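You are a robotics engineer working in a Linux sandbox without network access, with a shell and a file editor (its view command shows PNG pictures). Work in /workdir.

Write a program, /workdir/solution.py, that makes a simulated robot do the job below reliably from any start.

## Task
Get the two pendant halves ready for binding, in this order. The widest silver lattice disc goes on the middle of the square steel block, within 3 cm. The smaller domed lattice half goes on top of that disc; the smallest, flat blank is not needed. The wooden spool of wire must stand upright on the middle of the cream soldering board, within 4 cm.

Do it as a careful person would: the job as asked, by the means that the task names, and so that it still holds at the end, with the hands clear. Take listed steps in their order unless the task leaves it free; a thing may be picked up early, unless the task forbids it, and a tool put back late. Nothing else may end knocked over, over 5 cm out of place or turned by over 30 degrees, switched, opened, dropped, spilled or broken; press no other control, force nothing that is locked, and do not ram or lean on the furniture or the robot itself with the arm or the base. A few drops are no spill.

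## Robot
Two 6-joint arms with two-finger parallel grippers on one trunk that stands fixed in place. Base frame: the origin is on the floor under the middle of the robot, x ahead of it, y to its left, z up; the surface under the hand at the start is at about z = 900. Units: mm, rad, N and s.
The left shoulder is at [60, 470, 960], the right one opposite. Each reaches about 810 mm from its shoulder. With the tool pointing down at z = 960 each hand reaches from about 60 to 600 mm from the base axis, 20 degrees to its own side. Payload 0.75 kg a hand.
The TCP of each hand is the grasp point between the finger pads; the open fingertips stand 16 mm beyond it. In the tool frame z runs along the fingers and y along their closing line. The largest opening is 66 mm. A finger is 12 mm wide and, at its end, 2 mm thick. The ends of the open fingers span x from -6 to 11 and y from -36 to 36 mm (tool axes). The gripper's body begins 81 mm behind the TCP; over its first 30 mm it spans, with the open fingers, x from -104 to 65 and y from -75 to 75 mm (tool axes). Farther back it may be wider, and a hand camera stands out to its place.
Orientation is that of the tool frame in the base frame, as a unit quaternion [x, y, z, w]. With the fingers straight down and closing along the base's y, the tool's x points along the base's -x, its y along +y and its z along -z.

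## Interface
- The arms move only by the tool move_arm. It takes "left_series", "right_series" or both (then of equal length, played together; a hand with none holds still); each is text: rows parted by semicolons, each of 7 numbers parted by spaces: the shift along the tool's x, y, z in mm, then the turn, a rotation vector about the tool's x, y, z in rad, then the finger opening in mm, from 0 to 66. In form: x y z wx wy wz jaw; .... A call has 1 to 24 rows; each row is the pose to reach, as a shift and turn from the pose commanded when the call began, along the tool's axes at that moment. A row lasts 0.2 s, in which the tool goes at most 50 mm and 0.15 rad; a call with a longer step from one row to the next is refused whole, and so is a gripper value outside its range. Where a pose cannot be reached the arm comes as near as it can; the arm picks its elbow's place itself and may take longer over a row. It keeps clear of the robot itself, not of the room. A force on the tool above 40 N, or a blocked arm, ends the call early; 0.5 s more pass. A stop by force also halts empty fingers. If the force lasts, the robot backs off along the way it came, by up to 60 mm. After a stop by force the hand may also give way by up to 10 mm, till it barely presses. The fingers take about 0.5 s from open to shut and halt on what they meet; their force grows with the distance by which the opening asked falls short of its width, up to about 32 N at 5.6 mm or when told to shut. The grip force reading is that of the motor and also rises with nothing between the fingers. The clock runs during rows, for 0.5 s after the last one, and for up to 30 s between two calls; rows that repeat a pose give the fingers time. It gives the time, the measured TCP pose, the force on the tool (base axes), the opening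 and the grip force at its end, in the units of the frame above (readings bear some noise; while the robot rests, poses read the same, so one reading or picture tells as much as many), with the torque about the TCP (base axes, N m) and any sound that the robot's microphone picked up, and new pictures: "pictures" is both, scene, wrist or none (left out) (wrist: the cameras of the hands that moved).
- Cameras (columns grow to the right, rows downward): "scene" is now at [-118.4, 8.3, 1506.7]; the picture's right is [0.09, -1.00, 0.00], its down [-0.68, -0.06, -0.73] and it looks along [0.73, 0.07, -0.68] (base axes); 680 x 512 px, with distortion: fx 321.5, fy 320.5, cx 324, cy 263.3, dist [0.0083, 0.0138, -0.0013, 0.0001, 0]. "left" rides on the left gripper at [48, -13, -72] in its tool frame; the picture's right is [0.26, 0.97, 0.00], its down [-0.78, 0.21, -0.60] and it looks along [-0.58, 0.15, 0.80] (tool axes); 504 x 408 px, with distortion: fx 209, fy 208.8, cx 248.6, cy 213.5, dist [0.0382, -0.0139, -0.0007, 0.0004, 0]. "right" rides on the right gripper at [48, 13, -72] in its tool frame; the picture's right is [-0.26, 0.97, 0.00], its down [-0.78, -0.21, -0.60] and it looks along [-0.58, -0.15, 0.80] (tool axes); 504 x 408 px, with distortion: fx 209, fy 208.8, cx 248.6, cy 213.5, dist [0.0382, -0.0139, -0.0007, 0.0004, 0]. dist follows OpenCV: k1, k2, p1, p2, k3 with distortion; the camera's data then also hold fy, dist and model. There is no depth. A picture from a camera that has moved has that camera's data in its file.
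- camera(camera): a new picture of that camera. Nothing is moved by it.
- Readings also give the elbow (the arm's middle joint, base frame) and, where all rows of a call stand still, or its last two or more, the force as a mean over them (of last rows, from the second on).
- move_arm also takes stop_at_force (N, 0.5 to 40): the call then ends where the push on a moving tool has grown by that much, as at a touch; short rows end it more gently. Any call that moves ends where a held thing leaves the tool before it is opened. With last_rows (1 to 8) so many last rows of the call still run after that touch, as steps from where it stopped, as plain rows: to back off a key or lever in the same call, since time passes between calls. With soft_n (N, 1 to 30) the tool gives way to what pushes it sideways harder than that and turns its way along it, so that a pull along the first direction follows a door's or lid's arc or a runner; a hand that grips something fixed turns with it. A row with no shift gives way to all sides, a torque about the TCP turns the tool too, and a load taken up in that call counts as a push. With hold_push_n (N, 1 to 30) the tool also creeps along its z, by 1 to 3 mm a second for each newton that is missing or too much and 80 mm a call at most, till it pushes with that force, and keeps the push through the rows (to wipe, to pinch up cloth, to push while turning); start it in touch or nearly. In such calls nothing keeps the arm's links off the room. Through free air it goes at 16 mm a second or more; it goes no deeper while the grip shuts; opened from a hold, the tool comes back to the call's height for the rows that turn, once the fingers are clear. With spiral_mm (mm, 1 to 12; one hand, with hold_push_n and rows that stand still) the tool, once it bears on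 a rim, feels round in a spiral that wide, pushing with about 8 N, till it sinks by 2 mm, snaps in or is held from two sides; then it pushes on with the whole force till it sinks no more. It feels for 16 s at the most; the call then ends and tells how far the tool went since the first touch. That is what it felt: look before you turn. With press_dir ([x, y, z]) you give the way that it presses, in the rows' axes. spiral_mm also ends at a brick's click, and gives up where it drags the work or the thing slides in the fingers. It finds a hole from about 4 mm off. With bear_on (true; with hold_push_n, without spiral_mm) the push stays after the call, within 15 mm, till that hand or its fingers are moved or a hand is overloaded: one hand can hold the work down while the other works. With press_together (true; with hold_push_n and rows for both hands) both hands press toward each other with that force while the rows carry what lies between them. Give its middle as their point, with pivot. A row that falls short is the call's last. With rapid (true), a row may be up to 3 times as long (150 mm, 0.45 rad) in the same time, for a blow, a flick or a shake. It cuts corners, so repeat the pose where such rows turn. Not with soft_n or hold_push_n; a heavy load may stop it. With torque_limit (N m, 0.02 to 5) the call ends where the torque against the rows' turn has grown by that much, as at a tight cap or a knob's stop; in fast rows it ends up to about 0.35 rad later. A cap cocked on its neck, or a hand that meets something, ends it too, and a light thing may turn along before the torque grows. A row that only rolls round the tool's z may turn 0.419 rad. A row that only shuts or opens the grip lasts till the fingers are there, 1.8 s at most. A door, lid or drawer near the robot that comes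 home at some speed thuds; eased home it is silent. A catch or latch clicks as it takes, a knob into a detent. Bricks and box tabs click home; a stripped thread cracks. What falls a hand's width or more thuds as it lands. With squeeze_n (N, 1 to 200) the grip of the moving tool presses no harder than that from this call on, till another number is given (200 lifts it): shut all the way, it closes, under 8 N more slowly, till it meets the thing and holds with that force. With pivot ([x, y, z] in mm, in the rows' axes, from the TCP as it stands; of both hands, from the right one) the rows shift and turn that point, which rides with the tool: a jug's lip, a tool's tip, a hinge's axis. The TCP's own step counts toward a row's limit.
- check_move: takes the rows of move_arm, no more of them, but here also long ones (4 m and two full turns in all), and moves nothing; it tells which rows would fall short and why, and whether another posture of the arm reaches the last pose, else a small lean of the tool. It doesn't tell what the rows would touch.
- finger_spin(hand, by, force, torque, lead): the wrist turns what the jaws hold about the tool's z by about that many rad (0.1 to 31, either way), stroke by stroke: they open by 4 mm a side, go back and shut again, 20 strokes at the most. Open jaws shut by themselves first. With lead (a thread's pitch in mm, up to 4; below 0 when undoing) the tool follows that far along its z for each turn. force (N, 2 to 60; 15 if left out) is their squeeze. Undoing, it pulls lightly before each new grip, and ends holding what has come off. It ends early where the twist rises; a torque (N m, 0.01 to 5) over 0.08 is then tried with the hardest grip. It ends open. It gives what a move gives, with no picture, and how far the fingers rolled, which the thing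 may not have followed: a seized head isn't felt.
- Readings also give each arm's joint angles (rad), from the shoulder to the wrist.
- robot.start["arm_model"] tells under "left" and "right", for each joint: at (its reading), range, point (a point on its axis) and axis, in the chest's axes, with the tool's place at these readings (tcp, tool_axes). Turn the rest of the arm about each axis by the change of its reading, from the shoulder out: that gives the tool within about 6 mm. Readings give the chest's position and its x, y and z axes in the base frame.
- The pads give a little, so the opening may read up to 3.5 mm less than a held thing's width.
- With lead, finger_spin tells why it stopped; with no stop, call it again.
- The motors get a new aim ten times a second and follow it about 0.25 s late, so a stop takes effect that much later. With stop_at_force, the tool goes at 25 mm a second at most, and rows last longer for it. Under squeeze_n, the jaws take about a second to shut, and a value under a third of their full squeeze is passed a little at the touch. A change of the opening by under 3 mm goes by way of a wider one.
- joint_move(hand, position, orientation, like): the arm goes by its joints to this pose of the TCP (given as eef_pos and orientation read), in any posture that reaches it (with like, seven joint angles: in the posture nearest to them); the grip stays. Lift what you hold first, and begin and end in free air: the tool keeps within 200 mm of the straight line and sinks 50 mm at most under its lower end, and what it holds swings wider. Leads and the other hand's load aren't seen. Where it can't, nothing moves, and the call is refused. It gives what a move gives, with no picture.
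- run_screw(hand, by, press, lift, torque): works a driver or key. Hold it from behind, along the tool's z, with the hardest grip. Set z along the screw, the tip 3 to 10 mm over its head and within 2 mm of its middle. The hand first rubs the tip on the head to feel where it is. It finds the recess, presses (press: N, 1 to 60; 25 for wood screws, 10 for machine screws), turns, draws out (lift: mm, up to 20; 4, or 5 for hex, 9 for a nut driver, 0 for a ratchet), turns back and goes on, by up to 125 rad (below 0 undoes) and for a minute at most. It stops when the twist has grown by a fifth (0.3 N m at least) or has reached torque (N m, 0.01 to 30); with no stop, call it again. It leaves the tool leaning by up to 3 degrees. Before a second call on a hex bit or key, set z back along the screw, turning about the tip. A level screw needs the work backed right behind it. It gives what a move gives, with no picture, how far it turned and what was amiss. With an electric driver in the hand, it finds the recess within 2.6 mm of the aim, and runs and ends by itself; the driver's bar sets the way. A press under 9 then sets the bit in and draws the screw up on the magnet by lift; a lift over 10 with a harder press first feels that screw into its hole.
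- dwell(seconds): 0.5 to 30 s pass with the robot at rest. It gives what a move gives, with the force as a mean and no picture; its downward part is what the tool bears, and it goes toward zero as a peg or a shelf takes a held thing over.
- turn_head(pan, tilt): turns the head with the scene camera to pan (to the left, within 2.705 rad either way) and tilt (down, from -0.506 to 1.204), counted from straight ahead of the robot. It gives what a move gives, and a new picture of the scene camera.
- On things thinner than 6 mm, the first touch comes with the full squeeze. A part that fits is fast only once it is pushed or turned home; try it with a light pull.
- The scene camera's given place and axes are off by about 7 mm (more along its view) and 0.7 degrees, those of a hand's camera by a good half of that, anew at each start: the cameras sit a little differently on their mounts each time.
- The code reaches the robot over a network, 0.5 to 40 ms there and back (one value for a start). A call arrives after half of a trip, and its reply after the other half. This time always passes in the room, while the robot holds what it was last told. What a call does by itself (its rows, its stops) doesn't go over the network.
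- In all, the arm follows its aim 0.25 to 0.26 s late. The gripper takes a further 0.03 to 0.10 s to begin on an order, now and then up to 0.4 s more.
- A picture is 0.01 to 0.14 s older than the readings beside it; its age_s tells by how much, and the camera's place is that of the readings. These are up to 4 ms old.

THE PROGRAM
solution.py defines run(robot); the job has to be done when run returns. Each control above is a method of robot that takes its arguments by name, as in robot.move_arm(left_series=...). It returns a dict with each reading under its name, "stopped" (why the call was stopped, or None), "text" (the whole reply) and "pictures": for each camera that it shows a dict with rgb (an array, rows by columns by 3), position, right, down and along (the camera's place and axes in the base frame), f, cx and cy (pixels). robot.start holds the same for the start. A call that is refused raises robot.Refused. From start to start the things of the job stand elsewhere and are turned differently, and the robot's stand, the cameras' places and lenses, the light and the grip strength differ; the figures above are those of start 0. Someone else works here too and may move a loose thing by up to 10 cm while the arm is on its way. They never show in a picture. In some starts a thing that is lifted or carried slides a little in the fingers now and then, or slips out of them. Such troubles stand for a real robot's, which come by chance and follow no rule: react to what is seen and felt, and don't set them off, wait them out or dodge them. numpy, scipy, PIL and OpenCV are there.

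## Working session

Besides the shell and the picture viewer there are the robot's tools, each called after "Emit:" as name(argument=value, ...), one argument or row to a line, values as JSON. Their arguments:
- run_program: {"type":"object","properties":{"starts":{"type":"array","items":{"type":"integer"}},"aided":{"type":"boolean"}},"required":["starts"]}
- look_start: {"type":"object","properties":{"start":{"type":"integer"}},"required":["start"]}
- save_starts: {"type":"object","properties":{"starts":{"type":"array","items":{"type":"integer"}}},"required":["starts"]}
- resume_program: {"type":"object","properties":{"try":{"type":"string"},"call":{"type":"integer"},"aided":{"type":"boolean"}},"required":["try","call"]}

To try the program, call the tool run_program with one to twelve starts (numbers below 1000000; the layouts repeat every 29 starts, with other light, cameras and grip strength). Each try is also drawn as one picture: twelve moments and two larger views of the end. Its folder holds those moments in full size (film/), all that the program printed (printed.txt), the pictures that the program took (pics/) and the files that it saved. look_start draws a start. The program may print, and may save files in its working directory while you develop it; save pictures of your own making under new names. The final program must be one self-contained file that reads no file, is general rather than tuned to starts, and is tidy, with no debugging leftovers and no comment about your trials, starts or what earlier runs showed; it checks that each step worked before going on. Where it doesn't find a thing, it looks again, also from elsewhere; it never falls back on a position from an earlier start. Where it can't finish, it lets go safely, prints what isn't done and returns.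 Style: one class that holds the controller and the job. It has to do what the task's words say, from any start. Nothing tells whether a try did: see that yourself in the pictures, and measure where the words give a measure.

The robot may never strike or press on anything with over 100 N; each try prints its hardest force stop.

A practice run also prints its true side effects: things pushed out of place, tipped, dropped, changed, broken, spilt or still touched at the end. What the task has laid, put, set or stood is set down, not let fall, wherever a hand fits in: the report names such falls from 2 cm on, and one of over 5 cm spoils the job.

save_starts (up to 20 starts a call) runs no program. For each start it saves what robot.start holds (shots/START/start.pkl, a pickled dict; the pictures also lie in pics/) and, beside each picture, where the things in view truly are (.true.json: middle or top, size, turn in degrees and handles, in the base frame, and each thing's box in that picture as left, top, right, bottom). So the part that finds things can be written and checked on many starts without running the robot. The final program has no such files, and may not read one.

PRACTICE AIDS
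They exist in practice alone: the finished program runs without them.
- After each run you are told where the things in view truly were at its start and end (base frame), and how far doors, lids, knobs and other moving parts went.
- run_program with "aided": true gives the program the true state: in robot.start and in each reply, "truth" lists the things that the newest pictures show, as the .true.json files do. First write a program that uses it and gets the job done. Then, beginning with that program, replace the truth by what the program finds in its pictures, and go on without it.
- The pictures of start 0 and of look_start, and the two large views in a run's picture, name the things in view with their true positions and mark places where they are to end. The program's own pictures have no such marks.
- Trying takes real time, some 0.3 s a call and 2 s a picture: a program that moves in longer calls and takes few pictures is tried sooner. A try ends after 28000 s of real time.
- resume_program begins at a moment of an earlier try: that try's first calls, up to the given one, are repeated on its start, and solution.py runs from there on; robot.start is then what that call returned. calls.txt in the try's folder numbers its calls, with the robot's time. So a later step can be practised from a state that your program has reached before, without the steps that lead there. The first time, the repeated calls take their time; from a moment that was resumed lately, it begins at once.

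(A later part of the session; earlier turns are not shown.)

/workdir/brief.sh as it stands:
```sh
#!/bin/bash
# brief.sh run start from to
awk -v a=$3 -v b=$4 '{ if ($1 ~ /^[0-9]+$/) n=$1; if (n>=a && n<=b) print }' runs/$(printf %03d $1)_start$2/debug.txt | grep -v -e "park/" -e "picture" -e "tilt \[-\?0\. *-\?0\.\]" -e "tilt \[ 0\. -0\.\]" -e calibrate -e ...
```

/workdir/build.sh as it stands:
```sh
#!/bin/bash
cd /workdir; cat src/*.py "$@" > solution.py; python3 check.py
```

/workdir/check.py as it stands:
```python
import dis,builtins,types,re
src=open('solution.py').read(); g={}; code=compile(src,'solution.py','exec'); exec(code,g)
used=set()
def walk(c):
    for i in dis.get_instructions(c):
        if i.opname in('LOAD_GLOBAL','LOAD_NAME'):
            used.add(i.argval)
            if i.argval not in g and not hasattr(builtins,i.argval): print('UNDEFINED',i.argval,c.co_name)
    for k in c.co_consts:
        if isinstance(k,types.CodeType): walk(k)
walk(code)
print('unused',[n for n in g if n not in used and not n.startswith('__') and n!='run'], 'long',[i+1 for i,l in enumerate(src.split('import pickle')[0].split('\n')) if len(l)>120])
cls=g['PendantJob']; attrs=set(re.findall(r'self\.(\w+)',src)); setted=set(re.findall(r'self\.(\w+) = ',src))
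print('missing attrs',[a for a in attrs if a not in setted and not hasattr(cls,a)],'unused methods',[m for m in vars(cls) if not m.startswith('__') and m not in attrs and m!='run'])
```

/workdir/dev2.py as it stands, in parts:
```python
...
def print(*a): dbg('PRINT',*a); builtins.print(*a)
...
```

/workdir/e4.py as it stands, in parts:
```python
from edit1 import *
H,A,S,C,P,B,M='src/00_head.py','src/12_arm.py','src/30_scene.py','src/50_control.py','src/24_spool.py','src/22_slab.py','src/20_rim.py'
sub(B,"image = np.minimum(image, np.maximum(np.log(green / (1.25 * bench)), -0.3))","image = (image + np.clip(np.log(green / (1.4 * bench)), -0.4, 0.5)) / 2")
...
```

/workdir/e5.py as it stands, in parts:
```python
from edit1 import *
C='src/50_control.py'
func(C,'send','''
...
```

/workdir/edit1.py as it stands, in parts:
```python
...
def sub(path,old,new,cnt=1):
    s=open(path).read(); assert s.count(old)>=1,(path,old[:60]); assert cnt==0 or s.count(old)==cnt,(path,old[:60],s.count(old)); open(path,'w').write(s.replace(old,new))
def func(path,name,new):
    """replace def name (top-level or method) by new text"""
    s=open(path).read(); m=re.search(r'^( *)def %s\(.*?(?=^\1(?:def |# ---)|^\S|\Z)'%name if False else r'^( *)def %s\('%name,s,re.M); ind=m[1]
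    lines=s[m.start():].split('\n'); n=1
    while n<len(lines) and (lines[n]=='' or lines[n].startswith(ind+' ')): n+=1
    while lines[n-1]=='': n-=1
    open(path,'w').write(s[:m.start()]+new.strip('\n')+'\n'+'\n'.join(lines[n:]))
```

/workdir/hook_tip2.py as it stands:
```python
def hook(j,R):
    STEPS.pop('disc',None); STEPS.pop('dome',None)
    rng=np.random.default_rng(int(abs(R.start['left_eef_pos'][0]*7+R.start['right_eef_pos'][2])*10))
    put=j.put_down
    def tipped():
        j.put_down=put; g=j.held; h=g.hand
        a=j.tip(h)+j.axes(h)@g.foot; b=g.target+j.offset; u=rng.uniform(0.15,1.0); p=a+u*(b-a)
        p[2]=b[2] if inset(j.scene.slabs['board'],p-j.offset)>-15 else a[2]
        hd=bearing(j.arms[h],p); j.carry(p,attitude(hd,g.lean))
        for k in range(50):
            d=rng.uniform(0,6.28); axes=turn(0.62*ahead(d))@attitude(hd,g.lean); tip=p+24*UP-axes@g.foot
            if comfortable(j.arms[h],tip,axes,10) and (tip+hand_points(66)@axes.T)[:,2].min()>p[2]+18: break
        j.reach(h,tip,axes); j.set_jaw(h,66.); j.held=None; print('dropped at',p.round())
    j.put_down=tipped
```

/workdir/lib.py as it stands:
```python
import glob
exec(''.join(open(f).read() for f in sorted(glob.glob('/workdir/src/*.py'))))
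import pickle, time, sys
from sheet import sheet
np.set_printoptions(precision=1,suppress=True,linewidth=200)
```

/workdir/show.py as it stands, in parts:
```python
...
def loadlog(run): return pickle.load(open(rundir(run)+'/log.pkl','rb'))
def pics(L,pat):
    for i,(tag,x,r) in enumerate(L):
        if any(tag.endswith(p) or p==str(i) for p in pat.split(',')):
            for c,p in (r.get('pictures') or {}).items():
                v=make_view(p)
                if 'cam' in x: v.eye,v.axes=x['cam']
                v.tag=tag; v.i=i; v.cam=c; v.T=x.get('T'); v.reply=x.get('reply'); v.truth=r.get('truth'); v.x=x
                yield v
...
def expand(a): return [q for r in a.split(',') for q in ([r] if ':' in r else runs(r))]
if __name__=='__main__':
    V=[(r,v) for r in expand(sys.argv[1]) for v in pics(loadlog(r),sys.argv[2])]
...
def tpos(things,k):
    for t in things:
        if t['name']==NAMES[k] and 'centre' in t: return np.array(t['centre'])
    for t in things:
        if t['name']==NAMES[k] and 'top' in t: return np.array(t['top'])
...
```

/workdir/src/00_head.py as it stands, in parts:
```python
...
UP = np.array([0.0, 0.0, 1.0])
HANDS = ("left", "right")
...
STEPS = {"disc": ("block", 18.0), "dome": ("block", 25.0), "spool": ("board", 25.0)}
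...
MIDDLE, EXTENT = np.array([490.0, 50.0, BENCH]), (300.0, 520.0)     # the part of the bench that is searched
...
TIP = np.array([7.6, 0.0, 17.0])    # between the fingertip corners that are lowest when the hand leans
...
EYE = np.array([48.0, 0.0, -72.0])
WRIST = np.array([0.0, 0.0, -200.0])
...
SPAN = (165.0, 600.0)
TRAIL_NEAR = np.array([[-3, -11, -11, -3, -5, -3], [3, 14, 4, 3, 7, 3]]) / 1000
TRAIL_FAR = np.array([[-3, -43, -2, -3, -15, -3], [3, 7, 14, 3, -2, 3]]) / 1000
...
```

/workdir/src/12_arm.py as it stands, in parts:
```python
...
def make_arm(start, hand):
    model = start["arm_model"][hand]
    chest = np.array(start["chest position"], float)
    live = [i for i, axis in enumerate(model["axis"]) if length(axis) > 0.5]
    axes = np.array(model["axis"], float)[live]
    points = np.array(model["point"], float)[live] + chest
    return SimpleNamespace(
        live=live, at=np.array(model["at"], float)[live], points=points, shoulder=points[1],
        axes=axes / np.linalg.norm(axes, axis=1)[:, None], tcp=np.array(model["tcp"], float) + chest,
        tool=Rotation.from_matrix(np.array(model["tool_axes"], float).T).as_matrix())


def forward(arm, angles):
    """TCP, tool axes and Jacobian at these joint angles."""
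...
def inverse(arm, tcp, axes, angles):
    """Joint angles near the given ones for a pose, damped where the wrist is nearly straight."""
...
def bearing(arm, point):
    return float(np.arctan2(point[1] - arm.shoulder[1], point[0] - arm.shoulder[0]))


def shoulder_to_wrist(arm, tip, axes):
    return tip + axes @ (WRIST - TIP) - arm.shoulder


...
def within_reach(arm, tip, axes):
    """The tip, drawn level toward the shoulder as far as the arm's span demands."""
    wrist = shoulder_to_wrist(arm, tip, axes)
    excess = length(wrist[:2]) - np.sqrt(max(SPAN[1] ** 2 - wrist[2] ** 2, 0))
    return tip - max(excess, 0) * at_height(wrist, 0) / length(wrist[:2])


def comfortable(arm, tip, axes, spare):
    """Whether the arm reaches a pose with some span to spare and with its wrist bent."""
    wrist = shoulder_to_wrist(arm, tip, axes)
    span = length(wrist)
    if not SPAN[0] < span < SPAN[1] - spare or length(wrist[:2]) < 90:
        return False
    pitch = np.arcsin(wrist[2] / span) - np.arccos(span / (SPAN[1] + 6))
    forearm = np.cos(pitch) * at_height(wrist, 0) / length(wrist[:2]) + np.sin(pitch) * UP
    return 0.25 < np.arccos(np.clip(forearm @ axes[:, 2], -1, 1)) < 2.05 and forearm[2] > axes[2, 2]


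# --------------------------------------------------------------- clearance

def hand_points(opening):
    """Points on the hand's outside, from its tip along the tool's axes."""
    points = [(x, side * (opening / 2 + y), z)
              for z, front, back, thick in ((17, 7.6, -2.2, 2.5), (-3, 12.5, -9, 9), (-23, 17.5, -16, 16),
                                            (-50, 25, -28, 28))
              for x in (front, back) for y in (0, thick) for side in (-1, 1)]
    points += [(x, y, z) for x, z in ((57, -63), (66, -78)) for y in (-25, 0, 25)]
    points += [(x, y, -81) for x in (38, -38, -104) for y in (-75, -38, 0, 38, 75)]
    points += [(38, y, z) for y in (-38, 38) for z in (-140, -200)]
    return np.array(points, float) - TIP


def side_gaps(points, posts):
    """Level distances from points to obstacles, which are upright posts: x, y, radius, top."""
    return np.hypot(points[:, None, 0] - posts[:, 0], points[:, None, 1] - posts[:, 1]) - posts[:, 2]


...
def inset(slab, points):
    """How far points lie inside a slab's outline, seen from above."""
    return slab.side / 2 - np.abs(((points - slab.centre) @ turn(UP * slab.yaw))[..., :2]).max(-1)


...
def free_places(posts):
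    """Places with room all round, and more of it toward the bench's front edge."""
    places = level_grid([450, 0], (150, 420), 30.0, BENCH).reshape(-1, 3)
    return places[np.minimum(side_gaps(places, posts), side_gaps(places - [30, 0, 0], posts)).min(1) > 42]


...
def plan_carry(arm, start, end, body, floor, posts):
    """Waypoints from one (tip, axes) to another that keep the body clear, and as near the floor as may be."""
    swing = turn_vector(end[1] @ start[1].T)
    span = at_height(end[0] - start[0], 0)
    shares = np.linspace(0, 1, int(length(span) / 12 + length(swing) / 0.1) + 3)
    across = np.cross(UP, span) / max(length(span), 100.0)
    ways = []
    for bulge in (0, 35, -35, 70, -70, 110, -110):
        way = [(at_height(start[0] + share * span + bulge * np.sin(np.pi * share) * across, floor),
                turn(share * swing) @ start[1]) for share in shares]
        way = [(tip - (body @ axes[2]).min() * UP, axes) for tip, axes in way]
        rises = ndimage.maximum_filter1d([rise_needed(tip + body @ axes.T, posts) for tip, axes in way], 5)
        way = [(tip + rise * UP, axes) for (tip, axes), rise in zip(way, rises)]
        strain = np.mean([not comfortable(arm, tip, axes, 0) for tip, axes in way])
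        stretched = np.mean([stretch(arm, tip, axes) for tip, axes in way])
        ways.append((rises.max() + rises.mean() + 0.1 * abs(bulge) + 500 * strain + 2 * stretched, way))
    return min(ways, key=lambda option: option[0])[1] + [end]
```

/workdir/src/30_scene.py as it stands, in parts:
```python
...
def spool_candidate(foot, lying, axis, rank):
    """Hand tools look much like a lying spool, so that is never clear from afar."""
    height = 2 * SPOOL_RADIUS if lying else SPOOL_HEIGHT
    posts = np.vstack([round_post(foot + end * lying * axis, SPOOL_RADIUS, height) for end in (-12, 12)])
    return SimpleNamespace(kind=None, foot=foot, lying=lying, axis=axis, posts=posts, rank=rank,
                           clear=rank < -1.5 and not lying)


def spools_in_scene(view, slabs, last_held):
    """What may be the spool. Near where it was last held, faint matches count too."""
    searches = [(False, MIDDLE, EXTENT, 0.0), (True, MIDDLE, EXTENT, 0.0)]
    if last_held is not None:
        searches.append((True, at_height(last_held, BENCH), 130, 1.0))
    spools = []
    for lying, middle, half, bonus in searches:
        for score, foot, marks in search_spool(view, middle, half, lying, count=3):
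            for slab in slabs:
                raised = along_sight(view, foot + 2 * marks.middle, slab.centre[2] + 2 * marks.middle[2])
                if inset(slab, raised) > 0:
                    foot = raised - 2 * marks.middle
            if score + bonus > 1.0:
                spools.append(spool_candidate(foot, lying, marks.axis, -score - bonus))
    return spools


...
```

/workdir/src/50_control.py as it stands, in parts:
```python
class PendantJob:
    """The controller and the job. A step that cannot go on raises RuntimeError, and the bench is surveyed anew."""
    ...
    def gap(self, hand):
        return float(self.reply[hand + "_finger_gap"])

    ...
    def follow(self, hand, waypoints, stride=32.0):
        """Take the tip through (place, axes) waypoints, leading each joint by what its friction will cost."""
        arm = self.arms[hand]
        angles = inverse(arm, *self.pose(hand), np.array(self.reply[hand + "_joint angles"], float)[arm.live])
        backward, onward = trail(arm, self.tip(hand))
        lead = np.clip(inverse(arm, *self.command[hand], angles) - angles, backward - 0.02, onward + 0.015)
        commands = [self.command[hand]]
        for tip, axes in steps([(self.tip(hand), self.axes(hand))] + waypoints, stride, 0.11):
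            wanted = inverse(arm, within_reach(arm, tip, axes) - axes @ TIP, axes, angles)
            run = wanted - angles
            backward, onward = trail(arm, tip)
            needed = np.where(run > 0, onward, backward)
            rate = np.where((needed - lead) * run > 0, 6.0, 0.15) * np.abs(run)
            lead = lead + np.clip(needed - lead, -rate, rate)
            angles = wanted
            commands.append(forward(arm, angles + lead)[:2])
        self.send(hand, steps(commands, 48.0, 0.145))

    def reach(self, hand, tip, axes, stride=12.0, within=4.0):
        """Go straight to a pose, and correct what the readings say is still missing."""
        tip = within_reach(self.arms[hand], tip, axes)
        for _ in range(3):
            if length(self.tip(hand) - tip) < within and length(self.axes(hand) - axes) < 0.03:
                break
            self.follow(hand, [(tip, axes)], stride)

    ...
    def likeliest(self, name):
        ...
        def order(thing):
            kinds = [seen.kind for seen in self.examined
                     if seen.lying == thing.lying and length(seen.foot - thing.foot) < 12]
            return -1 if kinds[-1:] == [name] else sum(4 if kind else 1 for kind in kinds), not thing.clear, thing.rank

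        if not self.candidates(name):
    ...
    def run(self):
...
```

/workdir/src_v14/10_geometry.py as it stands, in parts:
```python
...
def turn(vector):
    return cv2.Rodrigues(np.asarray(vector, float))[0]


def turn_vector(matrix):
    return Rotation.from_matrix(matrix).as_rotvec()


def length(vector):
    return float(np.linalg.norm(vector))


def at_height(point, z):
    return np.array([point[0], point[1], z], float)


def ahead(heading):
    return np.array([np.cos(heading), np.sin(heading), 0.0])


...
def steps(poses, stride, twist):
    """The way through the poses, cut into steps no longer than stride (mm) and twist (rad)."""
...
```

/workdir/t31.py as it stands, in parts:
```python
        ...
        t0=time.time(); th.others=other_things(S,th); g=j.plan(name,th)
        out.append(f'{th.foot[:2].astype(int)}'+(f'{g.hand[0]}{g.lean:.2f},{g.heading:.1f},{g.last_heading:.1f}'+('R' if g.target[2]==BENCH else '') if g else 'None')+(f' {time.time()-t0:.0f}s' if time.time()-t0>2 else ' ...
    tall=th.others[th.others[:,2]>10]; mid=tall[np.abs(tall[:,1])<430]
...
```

```bash
cd /workdir && cat > q1.py <<'E'
from show import *
import re
for r in ['21:138','21:125','21:142','21:130']:
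    L=loadlog(r); n=0
    for i,(tag,x,rep) in enumerate(L):
        t=rep.get('text','') if isinstance(rep,dict) else ''
        if 'out of reach' in t:
            n+=1
            if n in (1,2,):
                h='left' if 'left_series' in x['kw'] else 'right'
                print(r,i,tag,h,'rows',x['kw'][h+'_series'].count(';')+1)
                print('   ',[l for l in t.split('\n') if 'reach' in l])
                R=Rotation.from_quat(rep[h+'_orientation']).as_matrix()
                print('   joints',rep[h+'_joint angles'],rep[h+'_eef_pos'],'z',R[:,2].round(2), 'before',L[i-1][2].get(h+'_joint angles'), L[i-2][2].get(h+'_joint angles'))
    print(r,n)
print(L[0][2]['arm_model']['left']['range'])
E
python3 q1.py; bash brief.sh 21 138 83 135 150
```

```text
21:138 103 move_arm:survey/park/follow left rows 3
    ['left hand out of reach, approached as far as the arm can: row 2 (row 2: joint 5 at its end (1 is at the shoulder); short by 5.0 mm and 0.017 rad)']
   joints [0.747, 0.661, 0.0, 0.888, -0.003, 2.189, -0.007] [367.8, 185.6, 1000.9] z [-0.4  0.4 -0.8] before [0.747, 0.661, 0.0, 0.965, -0.003, 2.105, -0.007] [0.747, 0.597, 0.0, 1.255, -0.002, 1.881, -0.002]
21:138 104 move_arm:survey/park/follow left rows 2
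    ['left hand out of reach, approached as far as the arm can: row 1 (row 1: joint 5 at its end (1 is at the shoulder); short by 11.0 mm and 0.017 rad)']
   joints [0.747, 0.661, 0.0, 0.885, -0.003, 2.19, -0.007] [367.9, 185.3, 1002.2] z [-0.4  0.4 -0.8] before [0.747, 0.661, 0.0, 0.888, -0.003, 2.189, -0.007] [0.747, 0.661, 0.0, 0.965, -0.003, 2.105, -0.007]
21:138 15
21:125 80 move_arm:carry/follow right rows 24
    ['right hand out of reach, approached as far as the arm can: row 3 (row 3: joint 6 at its end (1 is at the shoulder); short by 2.0 mm and 0.105 rad)']
   joints [0.408, 0.323, 0.0, 1.784, 0.206, 1.89, -3.053] [284.1, -331.0, 945.1] z [-0.8 -0.1 -0.6] before [0.387, 0.38, 0.0, 1.765, 0.223, 1.937, -2.929] [0.387, 0.412, 0.0, 1.791, 0.215, 1.869, -2.941]
21:125 88 move_arm:put_back/sink/nudge right rows 2
    ['right hand out of reach, approached as far as the arm can: row 1 (row 1: joint 6 at its end (1 is at the shoulder); short by 4.0 mm and 0.017 rad)']
   joints [0.41, 0.326, 0.0, 1.808, 0.199, 1.829, -3.053] [284.8, -330.6, 931.9] z [-0.7 -0.1 -0.7] before [0.41, 0.326, 0.0, 1.808, 0.199, 1.829, -3.053] [0.408, 0.321, 0.0, 1.803, 0.199, 1.841, -3.053]
21:125 10
21:142 78 move_arm:carry/follow right rows 24
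    ['right hand out of reach, approached as far as the arm can: row 4 (row 4: joint 6 at its end (1 is at the shoulder); short by 1.0 mm and 0.07 rad)']
   joints [0.243, 0.354, 0.0, 1.702, 0.278, 1.916, -3.03] [320.2, -352.4, 952.8] z [-0.8  0.1 -0.6] before [0.209, 0.414, 0.0, 1.677, 0.312, 1.976, -2.827] [0.209, 0.442, 0.0, 1.712, 0.298, 1.901, -2.843]
21:142 81 move_arm:put_back/sink/nudge right rows 2
    ['right hand out of reach, approached as far as the arm can: row 2 (row 2: joint 6 at its end (1 is at the shoulder); short by 4.0 mm and 0.017 rad)']
   joints [0.243, 0.351, 0.0, 1.71, 0.271, 1.902, -3.03] [319.9, -353.5, 950.1] z [-0.8  0.1 -0.7] before [0.244, 0.351, 0.0, 1.71, 0.272, 1.902, -3.03] [0.244, 0.353, 0.0, 1.702, 0.278, 1.916, -3.03]
21:142 3
21:130 42 move_arm:tipped/reach/follow right rows 7
    ["right hand out of reach, approached as far as the arm can: row 1 (row 1: the arm can't take that pose from this posture; short by 5.0 mm and 0.035 rad)"]
   joints [0.667, 0.012, 0.0, 2.217, 2.911, 0.009, -2.901] [421.2, -185.5, 955.1] z [ 0.6  0.5 -0.6] before [0.66, 0.014, 0.0, 2.229, 2.876, 0.045, -2.869] [0.487, 0.131, 0.0, 1.7, 0.473, 0.41, -0.559]
21:130 1
[[-3.05433, 3.05433], [-1.81514, 1.22173], [0.0, 0.0], [0.03491, 3.10669], [-3.05433, 3.05433], [-1.8326, 2.19911], [-3.05433, 3.05433]]
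 83 carry/reach l [340 212. 946] F [-1, 2, -9] 31.4
 T binding w [352, 205, 957] 3
 84 set_down/sink l [340 210 947] F [15, -15, -0] 31.4
 85 set_down/sink l [340 210 943. ] F [17, -17, 0] 31.4
 T binding w [351, 204, 953] 3
 86 set_down/sink l [339 211 940] F [17, -16, 0] 31.4
 T binding w [351, 204, 950] 3
 87 set_down/sink l [339 211 936] F [18, -16, 0] 31.4
 T binding w [350, 204, 947] 3
 88 set_down/sink l [339 211 934] F [14, -13, 0] 31.4
 T binding w [350, 204, 944] 3
 89 set_down/sink l [338 211 930] F [15, -14, 1] 31.4
 T binding w [350, 205, 941] 3
 90 set_down/sink l [337 212 926] F [14, -14, 1] 31.4
 T binding w [349, 206, 937] 3
 91 set_down/sink l [339. 211 925] F [8, -8, 1] 31.4
 92 set_down/sink l [339 211 924] F [9, -9, 2] 31.4
 93 set_down/sink l [339 211 921] F [8, -8, 2] 31.4
 T binding w [351, 205, 932] 3
 94 set_down/sink l [339 211 918] F [7, -8, 4] 31.4
 T binding w [350, 205, 929] 3
 95 set_down/sink l [338 211 916] F [8, -7, 3] 31.4
 96 set_down/sink l [339 211 915] F [4, -4, 2] 31.4
 97 set_down/sink l [339 211 915] F [6, -6, 4] 31.4
 98 set_down/sink l [339 211 915] F [6, -7, 7] 31.4
 99 set_down/sink l [339 211 914] F [7, -7, 9] 31.0
 100 set_down/sink l [339. 211 915] F [-0, -0, -1] 31.0
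 101 set_down/release/set_jaw l [338 212 916] F [-11, 9, -2] 65.9
 102 release/reach l [356 196. 967] F [-18, 18, -4] 65.9
PRINT Trouble: a pose was out of the left hand's reach.
PRINT Trouble: a pose was out of the left hand's reach.
PRINT Trouble: a pose was out of the left hand's reach.
PRINT Trouble: a pose was out of the left hand's reach.
PRINT Trouble: a pose was out of the left hand's reach.
PRINT Trouble: a pose was out of the left hand's reach.
PRINT Trouble: a pose was out of the left hand's reach.
PRINT Trouble: a pose was out of the left hand's reach.
PRINT Trouble: a pose was out of the left hand's reach.
PRINT Trouble: a pose was out of the left hand's reach.
PRINT Trouble: a pose was out of the left hand's reach.
PRINT Trouble: a pose was out of the left hand's reach.
PRINT Trouble: a pose was out of the left hand's reach.
PRINT Trouble: a pose was out of the left hand's reach.
PRINT Trouble: a pose was out of the left hand's reach.
 * read_scene S[344 212 900]+-2 Y[332 210 900]--2 Y[708 -304 900]--1 Y[630 -310 900]--1 Y[331 209 900]--3 Y[193 341 900]--1 Y[223 181 900]--1 L[308 10
 * plan_grip spool right cost - lean 0.95 head 1.18 -0.45
 120 sight_spool/look_down_on r [317. -49 1059] F [-8, -14, -7] 65.9
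 121 sight_spool/look_down_on r [313 138 1020] F [-10, -26, -8] 65.9
 * find_spool [350 199 899] tilt [2. 0.] seen 0.91 score 2.09
 * plan_grip spool right cost - lean 0.90 head 1.16 0.37
 123 examine_spool r [336 167 980] F [2, 6, 7] 65.9
 * find_spool [353 199 898] tilt [1 0] seen 0.81 score 2.09
 125 spool/reach r [346 178 949. ] F [-12, -24, -1] 65.9
 126 spool/reach r [357 205 924] F [-13, -33, -3] 65.9
 127 grasp/set_jaw r [357. 206 923] F [-6, -14, 0] 31.7
 128 carry/reach r [357 207 944] F [-1, -3, -10] 31.7
 T binding w [349, 205, 946] 0
 129 sight_goal/carry r [337 -17. 962] F [6, 16, -4] 31.7
 T binding w [324, -15, 964] 1
 130 sight_goal/carry r [316 -253 971] F [10, 9, 1] 31.7
 T binding w [304, -249, 974] 2
 131 sight_goal/carry r [313 -271 971] F [8, 11, 0] 31.7
 T binding w [302, -267, 974] 2
 * find_slab [395 -243 907] tilt [-1 0] seen 0.60 score 0.38
 133 hover/reach r [401 -240 963] F [-10, -6, 0] 31.4
 T binding w [389, -236, 965] 0
 134 set_down/sink r [403 -239 961. ] F [-9, -4, 0] 31.4
 T binding w [391, -234, 963] 1
 135 set_down/sink r [405 -238 961. ] F [-4, -0, 3] 31.4
```

```bash
cd /workdir && cat src/10_geometry.py; cat runs/021_start125/printed.txt; grep -n -B12 "no room" runs/021_start125/debug.txt | head -40 | cut -c1-220
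```

```text
# ---------------------------------------------------------------- geometry

def turn(vector):
    return cv2.Rodrigues(np.asarray(vector, float))[0]


def turn_vector(matrix):
    return Rotation.from_matrix(matrix).as_rotvec()


def length(vector):
    return float(np.linalg.norm(vector))


def at_height(point, z):
    return np.array([point[0], point[1], z], float)


def ahead(heading):
    return np.array([np.cos(heading), np.sin(heading), 0.0])


def attitude(heading, lean, roll=0.0):
    """Tool axes with the fingers leaning from straight down toward the heading."""
    return turn(UP * heading) @ turn([roll, 0, 0]) @ turn([0, -lean, 0]) @ np.diag([-1.0, 1.0, -1.0])


def steps(poses, stride, twist):
    """The way through the poses, cut into steps no longer than stride (mm) and twist (rad)."""
    cut = []
    for (a, a_axes), (b, b_axes) in zip(poses[:-1], poses[1:]):
        swing = turn_vector(b_axes @ a_axes.T)
        count = int(np.ceil(max(length(b - a) / stride, length(swing) / twist, 1)))
        cut += [(a + (b - a) * k / count, turn(swing * k / count) @ a_axes) for k in range(1, count + 1)]
    return cut


def nearest(poses, pose):
    return int(np.argmin([length(place - pose[0]) + 150 * length(axes - pose[1]) for place, axes in poses]))


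def level_grid(centre, half, step, z):
    """Points of a level rectangle; rows run along x and columns along y."""
    hx, hy = np.broadcast_to(half, 2)
    x, y = np.meshgrid(centre[0] + np.arange(-hx, hx + 1e-6, step),
                       centre[1] + np.arange(-hy, hy + 1e-6, step), indexing="ij")
    return np.stack([x, y, np.full_like(x, z)], -1)


def circle(count):
    angle = np.linspace(0, 2 * np.pi, count, endpoint=False)
    return np.c_[np.cos(angle), np.sin(angle), np.zeros(count)]


# ----------------------------------------------------------------- cameras

def make_view(picture):
    axes = np.array([picture["right"], picture["down"], picture["along"]], float).T
    return SimpleNamespace(
        rgb=np.asarray(picture["rgb"], np.float32),
        lens=np.array([[picture["f"], 0, picture["cx"]],
                       [0, picture.get("fy", picture["f"]), picture["cy"]], [0, 0, 1.0]]),
        dist=np.array(picture.get("dist", np.zeros(5)), float),
        axes=Rotation.from_matrix(axes).as_matrix(),
        eye=np.array(picture["position"], float))


def project(view, points):
    """Pixels of base-frame points; those far outside the field of view land far off the picture."""
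    local = (np.asarray(points, float) - view.eye) @ view.axes
    depth = np.maximum(local[..., 2], 1e-3)
    x, y = local[..., 0] / depth, local[..., 1] / depth
    r2 = x * x + y * y
    k1, k2, p1, p2, k3 = view.dist
    gain = 1 + r2 * (k1 + r2 * (k2 + r2 * k3))
    u = view.lens[0, 0] * (x * gain + 2 * p1 * x * y + p2 * (r2 + 2 * x * x)) + view.lens[0, 2]
    v = view.lens[1, 1] * (y * gain + p1 * (r2 + 2 * y * y) + 2 * p2 * x * y) + view.lens[1, 2]
    return np.where((r2 < 3.2)[..., None], np.stack([u, v], -1), -1e4)


def along_sight(view, point, z):
    """The point at this height that the camera sees in line with the given one."""
    return view.eye + (point - view.eye) * (z - view.eye[2]) / (point[2] - view.eye[2])


def pick_pixels(image, pixels):
    pixels = pixels.astype(np.float32)
    return cv2.remap(image, pixels[..., 0], pixels[..., 1], cv2.INTER_LINEAR, borderMode=cv2.BORDER_CONSTANT)


def sample(view, image, points):
    return pick_pixels(image, project(view, points))


def blur(image, sigma):
    return cv2.GaussianBlur(image, (0, 0), sigma)


def greyness(rgb):
    """About 0.45 on the red bench and 1 on metal."""
    return (0.5 * (rgb[..., 1] + rgb[..., 2]) + 2) / (rgb[..., 0] + 4)
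dropped at [ 395. -101.  899.]
Trouble: a pose was out of the right hand's reach.
Trouble: a pose was out of the right hand's reach.
Trouble: a pose was out of the right hand's reach.
Trouble: a pose was out of the right hand's reach.
Trouble: a pose was out of the right hand's reach.
Trouble: a pose was out of the right hand's reach.
Trouble: a pose was out of the right hand's reach.
Trouble: a pose was out of the right hand's reach.
Trouble: there is no room to turn the spool the right way up.
Trouble: there is no room to turn the spool the right way up.
Trouble: looking for the spool at [ 291. -334.] showed nothing.
Trouble: looking for the spool at [ 163. -448.] showed nothing.
Trouble: looking for the spool at [ 163. -344.] showed nothing.
Trouble: looking for the spool at [ 167. -328.] showed nothing.
Trouble: no hand can take the spool from [ 710. -198.] to its place.
Trouble: a pose was out of the right hand's reach.
Trouble: looking for the spool at [ 698. -296.] showed nothing.
Trouble: looking for the spool at [ 163. -312.] showed nothing.
Trouble: no hand can take the spool from [ 712. -204.] to its place.
Trouble: a pose was out of the right hand's reach.
Trouble: looking for the spool at [ 690. -294.] showed nothing.
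Trouble: looking for the spool at [ 708. -292.] showed nothing.
Trouble: looking for the spool at [ 165. -330.] showed nothing.
Not done: placing the spool
228-   * find_slab [528.3 188.9 920. ] tilt [ 0. -0.] seen 1.00 score 0.59
229-   * find_slab [ 310.7 -145.6  914. ] tilt [0. 0.] seen 1.00 score 0.47
230-   * read_scene Y[ 712 -196  900]--1.8 Y[ 292 -334  900]--1.7 Y[ 692 -294  900]--1.5 Y[ 291 -334  900]--2.9 Y[ 163 -328  900]--1.9 Y[ 167 -462  900]--1.9 L[ 528 -356  900]+5.1 L[276 200 900]+4.2 L[290 260 900]+3.1 L[
231-   * plan_lying_grip right lean 0.95 head -2.79
232-  150 sight_spool/look_down_on/follow r [ 307.2 -342.  1090.3] F [11.2, 4.8, 8.4] 66.0
233-  151 sight_spool/look_down_on/follow r [ 291.9 -326.1 1024.4] F [6.5, 3.2, 5.5] 66.0
234-  152 picture
235-   * find_spool [ 294.1 -330.3  902.2] tilt [ 0.6 -2.7] seen 0.90 score 2.11
236-   * plan_lying_grip right lean 0.95 head -2.91
237-  153 examine_spool/follow r [ 277.1 -326.8  959.1] F [-13.6, -5.0, -1.3] 66.0
238-  154 picture
239-   * find_spool [ 291.2 -329.6  901.1] tilt [ 0.3 -1.2] seen 0.46 score 1.89
240:PRINT Trouble: there is no room to turn the spool the right way up.
--
244-   * find_slab [528.3 188.8 920. ] tilt [ 0. -0.] seen 1.00 score 0.59
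245-   * find_slab [ 310.7 -145.6  914. ] tilt [0. 0.] seen 1.00 score 0.47
246-   * read_scene Y[ 710 -196  900]--1.8 Y[ 292 -334  900]--1.7 Y[ 696 -294  900]--1.4 Y[ 291 -334  900]--2.8 Y[ 165 -330  900]--1.9 Y[ 167 -460  900]--1.8 L[276 200 900]+4.2 L[ 528 -356  900]+5.1 L[290 260 900]+3.1 L[
247-   * plan_lying_grip right lean 0.95 head -2.79
248-  159 sight_spool/look_down_on/follow r [ 308.4 -343.6 1089.2] F [11.0, 4.1, 8.5] 66.0
249-  160 sight_spool/look_down_on/follow r [ 292.4 -327.8 1023.4] F [8.5, 3.9, 6.6] 66.0
250-  161 picture
251-   * find_spool [ 294.1 -330.4  901.7] tilt [ 0.6 -2.7] seen 0.89 score 2.09
252-   * plan_lying_grip right lean 0.95 head -2.90
253-  162 examine_spool/follow r [ 277.8 -328.2  958.4] F [-13.9, -5.9, -2.2] 66.0
254-  163 picture
255-   * find_spool [ 291.7 -329.8  901.3] tilt [ 0.3 -1.1] seen 0.46 score 2.11
256:PRINT Trouble: there is no room to turn the spool the right way up.
```

```bash
cd /workdir && bash brief.sh 21 125 15 82 150 | grep -v "sink"; cat edit1.py
```

```text
 15 tipped/reach r [384 -89 949] F [-7, -10, 6] 31.2
 16 tipped/reach r [384 -89 949] F [-5, -2, 8] 31.2
 17 tipped/set_jaw r [384 -89 949] F [0, 0, -2] 66.0
 T binding w [373, -92, 941] 56
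PRINT dropped at [395. -101. 899.]
 T binding w [435, -113, 918] 86
 T binding w [431, -110, 917] 90
 * read_scene Y[712 -198 900]--1 Y[438 -118 900]--1 Y[692 -294 900]--1 Y[437 -116 900]--2 Y[367 -118 914]--1 Y[505 -222 900]--1 L[276 200 900]+4 L[528
 * plan_lying_grip right lean 0.30 head -0.17
 22 sight_spool/look_down_on r [420 -115. 1020] F [-15, -16, -10] 66.0
 * find_spool [434 -113 900] tilt [0 0] seen 0.84 score 2.09
 * plan_lying_grip right lean 0.30 head -0.13
 24 examine_spool r [414 -109 956. ] F [15, 16, 2] 66.0
 * find_spool [433 -111. 902] tilt [0. 0] seen 0.86 score 2.20
 26 lying_spool r [432 -112 949] F [-13, -14, -4] 66.0
 27 lying_spool/reach r [433 -110 930] F [2, 1, 5] 66.0
 36 grasp/set_jaw r [433 -111 903] F [-2, -3, 4] 31.2
 37 carry/reach r [432 -110 925] F [4, 3, -7] 31.2
 T binding w [429, -111, 937] 90
 38 carry r [323 -305 926] F [10, 9, 0] 31.2
 T binding w [320, -305, 939] 89
 39 carry r [293 -325 934] F [1, 0, -9] 31.2
 T binding w [290, -325, 947] 89
 T binding w [294, -321, 947] 88
 T binding w [294, -321, 944] 87
 T binding w [293, -323, 940] 88
 T binding w [291, -324, 936] 88
 T binding w [292, -324, 933] 88
 T binding w [293, -325, 928] 88
 T binding w [292, -326, 924] 87
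 T binding w [291, -325, 920] 87
 56 set_down/release/set_jaw r [295 -324 903. ] F [-1, 0, -1] 66.0
 57 release/reach r [281 -326 961] F [2, 0, -8] 66.0
 * read_scene Y[712 -196 900]--1 Y[292 -334 900]--1 Y[692 -294 900]--1 Y[291 -332 900]--2 Y[183 -324 900]--1 Y[193 -200 900]--1 L[528 -356 900]+5 L[27
 * plan_lying_grip right lean 0.95 head -2.97
 61 sight_spool/look_down_on r [318 -347 1084] F [13, 4, 8] 66.0
 62 sight_spool/look_down_on r [301 -329 1021] F [1, 0, 5] 66.0
 * find_spool [295. -333 901] tilt [0 -1] seen 0.86 score 2.09
 * plan_lying_grip right lean 0.95 head -3.01
 64 examine_spool r [285 -333 955] F [-13, -5, -1] 66.0
 * find_spool [284 -333 896] tilt [-0 1] seen 0.55 score 1.83
 66 lying_spool r [277 -334. 943] F [13, 4, -1] 66.0
 67 lying_spool/reach r [274 -333 926] F [3, -0, 5] 66.0
 78 grasp/set_jaw r [275 -335 902] F [-2, -2, 3] 31.6
 T binding w [293, -328, 916] 90
 79 carry/reach r [275 -334 924] F [-1, -0, -9] 31.6
 T binding w [293, -328, 938] 91
 80 carry r [275 -331 928] F [14, 6, -3] 31.6
 T binding w [292, -324, 944] 85
PRINT Trouble: a pose was out of the right hand's reach.
 81 recover/set_jaw r [275 -331 928] F [13, 5, -3] 31.6
import re
def sub(path,old,new,cnt=1):
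    s=open(path).read(); assert s.count(old)>=1,(path,old[:60]); assert cnt==0 or s.count(old)==cnt,(path,old[:60],s.count(old)); open(path,'w').write(s.replace(old,new))
def func(path,name,new):
    """replace def name (top-level or method) by new text"""
    s=open(path).read(); m=re.search(r'^( *)def %s\(.*?(?=^\1(?:def |# ---)|^\S|\Z)'%name if False else r'^( *)def %s\('%name,s,re.M); ind=m[1]
    lines=s[m.start():].split('\n'); n=1
    while n<len(lines) and (lines[n]=='' or lines[n].startswith(ind+' ')): n+=1
    while lines[n-1]=='': n-=1
    open(path,'w').write(s[:m.start()]+new.strip('\n')+'\n'+'\n'.join(lines[n:]))
```

```bash
cd /workdir && cp -r src src_v15 && cat > e.py <<'E'
from edit1 import *
A='src/12_arm.py'; C='src/50_control.py'
sub(A,'''        live=live, at=np.array(model["at"], float)[live], points=points, shoulder=points[1],
''','''        live=live, at=np.array(model["at"], float)[live], points=points, shoulder=points[1],
        limits=(np.array(model["range"], float)[live] + [0.05, -0.05]).T,
''')
func(A,'comfortable','''
def comfortable(arm, tip, axes, spare):
    """Whether the arm reaches a pose with some span to spare, its wrist bent and not rolled to its end."""
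    wrist = shoulder_to_wrist(arm, tip, axes)
    span = length(wrist)
    if not SPAN[0] < span < SPAN[1] - spare or length(wrist[:2]) < 90:
        return False
    pitch = np.arcsin(wrist[2] / span) - np.arccos(span / (SPAN[1] + 6))
    forearm = np.cos(pitch) * at_height(wrist, 0) / length(wrist[:2]) + np.sin(pitch) * UP
    back, side, along = forearm @ axes
    bend, roll = np.arccos(np.clip(along, -1, 1)), np.arctan2(side, -back)
    return 0.25 < bend < 2.05 and abs(roll) < 2.6 and forearm[2] > axes[2, 2]


def facing(arm, tip, axes):
    """The hand's heading, counted within half a turn of the arm's own."""
    straight = bearing(arm, tip + axes @ (WRIST - TIP))
    closing = turn(-straight * UP) @ axes[:, 1]
    return straight + np.arctan2(-closing[0], closing[1])


def between(arm, start, end, share):
    """A (tip, axes) on the way from one to another, on which the hand swings round by the front."""
    swing = (facing(arm, *end) - facing(arm, *start)) * UP
    tilt = turn_vector(turn(-swing) @ end[1] @ start[1].T)
    return start[0] + share * (end[0] - start[0]), turn(share * swing) @ turn(share * tilt) @ start[1]
''')
sub(A,'''    swing = turn_vector(end[1] @ start[1].T)
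    span = at_height(end[0] - start[0], 0)
    shares = np.linspace(0, 1, int(length(span) / 12 + length(swing) / 0.1) + 3)
''','''    span = at_height(end[0] - start[0], 0)
    shares = np.linspace(0, 1, int(length(span) / 12 + length(turn_vector(end[1] @ start[1].T)) / 0.1) + 3)
    straight = [between(arm, start, end, share) for share in shares]
''')
sub(A,'''        way = [(at_height(start[0] + share * span + bulge * np.sin(np.pi * share) * across, floor),
                turn(share * swing) @ start[1]) for share in shares]
        way = [(tip - (body @ axes[2]).min() * UP, axes) for tip, axes in way]
''','''        way = [(at_height(tip + bulge * np.sin(np.pi * share) * across, floor - (body @ axes[2]).min()), axes)
               for share, (tip, axes) in zip(shares, straight)]
''')
sub(C,'''        commands = [self.command[hand]]
        for tip, axes in steps([(self.tip(hand), self.axes(hand))] + waypoints, stride, 0.11):
            wanted = inverse(arm, within_reach(arm, tip, axes) - axes @ TIP, axes, angles)
''','''        way, commands = [(self.tip(hand), self.axes(hand))], [self.command[hand]]
        for pose in waypoints:
            wide = abs(facing(arm, *pose) - facing(arm, *way[-1])) > 2
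            way += [between(arm, way[-1], pose, 0.5), pose] if wide else [pose]
        for tip, axes in steps(way, stride, 0.11):
            wanted = np.clip(inverse(arm, within_reach(arm, tip, axes) - axes @ TIP, axes, angles), *arm.limits)
''')
sub(C,'''            return -1 if kinds[-1:] == [name] else sum(4 if kind else 1 for kind in kinds), not thing.clear, thing.rank
''','''            misses = sum(4 if kind else 1 for kind in kinds if kind != name)
            return -1 if kinds[-1:] == [name] else misses, not thing.clear, thing.rank
''')
sub('src/30_scene.py','''            if score + bonus > 1.0:
''','''            if score + bonus > 1.0 and foot[0] > MIDDLE[0] - EXTENT[0]:
''')
E
python3 e.py && bash build.sh && cat lib.py | head -20; nproc
```

```text
unused [] long []
missing attrs [] unused methods []
import glob
exec(''.join(open(f).read() for f in sorted(glob.glob('/workdir/src/*.py'))))
import pickle, time, sys
from sheet import sheet
np.set_printoptions(precision=1,suppress=True,linewidth=200)
2
```

```bash
cd /workdir && sed -i 's/    back, side, along = forearm @ axes/    x, y, z = forearm @ axes/; s/np.arccos(np.clip(along, -1, 1)), np.arctan2(side, -back)/np.arccos(np.clip(z, -1, 1)), np.arctan2(y, -x)/' src/12_arm.py && cat > mock.py <<'E'
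"""kinematic mock of the lying-spool recovery"""
import lib, copy, collections
from show import *
class Mock:
    Refused=ValueError
    def __init__(s,start,rep):
        s.start={k:v for k,v in start.items() if k!='pictures'}; s.arms={h:make_arm(start,h) for h in HANDS}
        s.q={h:np.array(rep[h+'_joint angles'])[s.arms[h].live] for h in HANDS}; s.gap=dict.fromkeys(HANDS,66.); s.notes=[]; s.start.update(s.reply(''))
    def reply(s,text):
        r=dict(stopped=None,text=text,pictures={'scene':None})
        for h in HANDS:
            p,R,_=forward(s.arms[h],s.q[h]); a=np.zeros(7); a[s.arms[h].live]=s.q[h]
            r.update({h+'_eef_pos':p,h+'_orientation':Rotation.from_matrix(R).as_quat(),h+'_joint angles':a,h+'_finger_gap':s.gap[h],h+'_force':[0,0,0]})
        return r
    def turn_head(s,**k): return s.reply('')
    def move_arm(s,squeeze_n=0,**k):
        (key,ser),=k.items(); h=key.split('_')[0]; arm=s.arms[h]; o,F=s.job.command[h]; text=''
        for row in ser.split(';'):
            v=np.array(row.split(),float); q=inverse(arm,o+F@v[:3],F@turn(v[3:6]),s.q[h])
            c=np.clip(q,arm.limits[0]-.05,arm.limits[1]+.05)
            if abs(c-q).max()>0.01: text='out of reach'; s.notes.append(f'limit{abs(c-q).argmax()}')
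            if abs(q-s.q[h]).max()>0.6: s.notes.append('jump')
            if abs(q[5])>2.99: s.notes.append('rollend')
            s.q[h]=c
        s.gap[h]=max(v[6],31.); return s.reply(text)
lib.TRAIL_NEAR[:]=0; lib.TRAIL_FAR[:]=0
def trial(r,rng,verbose=False):
    L=loadlog(r); V=list(pics(L,'survey')); v=V[-1]; S0=read_scene0(v,None); sp=tpos(V[0].truth or [],'spool') if V[0].truth else None
    first=read_scene0(V[0],None).spools[0].foot; board=S0.slabs['board']; true_sp=[t for t in S0.spools if t.clear][:1]
    others=other_things0(S0,true_sp[0]); out=[]
    for k in range(N):
        for _ in range(200):
            p=first+rng.uniform(0,1)*(board.centre-first)+np.r_[rng.normal(0,40,2),0]; ins=inset(board,p); p[2]=914 if ins>0 else 900
            if abs(ins)>22 and inset(S0.slabs['block'],p)<-22 and side_gaps(p[None],others).min()>22 and p[0]>270: break
        W=SimpleNamespace(foot=p,axis=ahead(rng.uniform(0,6.28)),lying=True)
        M=Mock(L[0][2],L[v.i][2]); j=M.job=PendantJob(M); j.done=[]; msgs=[]; grips=[]
        lib.STEPS.pop('disc',None); lib.STEPS.pop('dome',None)
        def rs(view,last):
            S=copy.copy(S0); S.spools=[spool_candidate(W.foot.copy(),W.lying,W.axis,-2)]; return S
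        def fs(view,guess,half,lying=False):
            ax=W.axis*np.sign(W.axis@(view-W.foot))
            return SimpleNamespace(centre=W.foot.copy(),real=True,seen=.9,axis=ax,lying=W.lying,hole=ax@W.axis>0,tilt=np.zeros(2))
        lib.read_scene=rs; lib.make_view=lambda p:None; lib.other_things=lambda *a:others; lib.find_spool=fs
        lib.find_slab=lambda *a:SimpleNamespace(centre=board.centre,seen=1,tilt=np.zeros(2)); lib.print=lambda *a:msgs.append(a[0])
        j.hand_view=lambda h:j.pose(h)[0]+j.axes(h)@EYE
        def sink(h,goal,*a): j.reach(h,goal,j.axes(h),within=1); return True
        j.sink=sink; gr=j.grasp; rl=j.release
        def grasp(g,foot):
            gr(g,foot); W.loc=j.axes(g.hand).T@W.axis; grips.append(f'{g.hand[0]}{g.lean:.2f}'+'T'*bool(g.tumble))
        def release():
            g=j.held; R=j.axes(g.hand); ax=R@W.loc; W.foot=j.tip(g.hand)+R@g.foot; W.lying=abs(ax[2])<.7
            W.foot=W.foot+np.r_[rng.normal(0,8,2),0]; W.foot[2]=round(W.foot[2]/2)*2
            W.axis=turn(UP*rng.normal(0,.07))@at_height(ax,0)/length(ax[:2]) if W.lying else UP
            if not W.lying and ax[2]<.9: msgs.append('Trouble: bad stand')
            rl()
        j.grasp=grasp; j.release=release; lib.ROUNDS=6; d=(p.round(),round(np.arctan2(W.axis[1],W.axis[0]),2)); j.run()
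        lib.make_view=make_view; lib.find_slab=find_slab
        tr=collections.Counter(m[9:60] for m in msgs if m.startswith('Trouble'))
        ok=msgs[-1].startswith('The job'); out.append((ok,len(grips)))
        if not ok or tr or M.notes or verbose: print(r,d,ok,grips,dict(tr),dict(collections.Counter(M.notes)),'free',len(free_places(np.vstack([others]+[s.posts for s in S0.slabs.values()]))),flush=True)
    return out
read_scene0=read_scene; other_things0=other_things
if __name__=='__main__':
    N=int(sys.argv[2]); res=[]
    for r in expand(sys.argv[1]):
        if r=='20:146': continue
        res+=trial(r,np.random.default_rng(int(r.split(':')[1])))
    print(collections.Counter(res))
E
export OMP_NUM_THREADS=1; time (python3 mock.py 19 4 > m1.txt 2>&1 & python3 mock.py 20 4 > m2.txt 2>&1; wait); cat m1.txt m2.txt | cut -c1-220
```

```text
19:124 (array([701.,  60., 900.]), np.float64(2.55)) False [] {'no hand can take the spool from [701.  60.] to its ': 6} {} free 180
19:126 (array([493., -42., 900.]), np.float64(-0.46)) True ['l0.95', 'l0.95T', 'l0.75', 'r0.60'] {'the spool does not show on the middle of the board.': 1} {} free 187
19:132 (array([647.,  -8., 900.]), np.float64(-0.74)) False [] {'no hand can take the spool from [647.  -8.] to its ': 6} {} free 159
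Counter({(True, 3): 28, (True, 2): 16, (False, 0): 2, (True, 4): 2})
20:139 (array([627.,   3., 900.]), np.float64(-1.45)) False [] {'no hand can take the spool from [627.   3.] to its ': 6} {} free 188
20:142 (array([ 326., -160.,  914.]), np.float64(0.34)) True ['r0.30', 'l0.95T', 'r0.60', 'r0.60'] {'the spool does not show on the middle of the board.': 1} {} free 173
20:145 (array([667., -12., 900.]), np.float64(-1.02)) False [] {'no hand can take the spool from [667. -12.] to its ': 6} {} free 163
Counter({(True, 3): 27, (True, 2): 13, (False, 0): 2, (True, 4): 2})
real	2m34.914s
user	4m41.572s
sys	0m11.045s
```

```bash
cd /workdir && bash build.sh dev2.py hook_tip2.py
```

```text
unused ['NAMES', 'hook'] long []
missing attrs [] unused methods []
```

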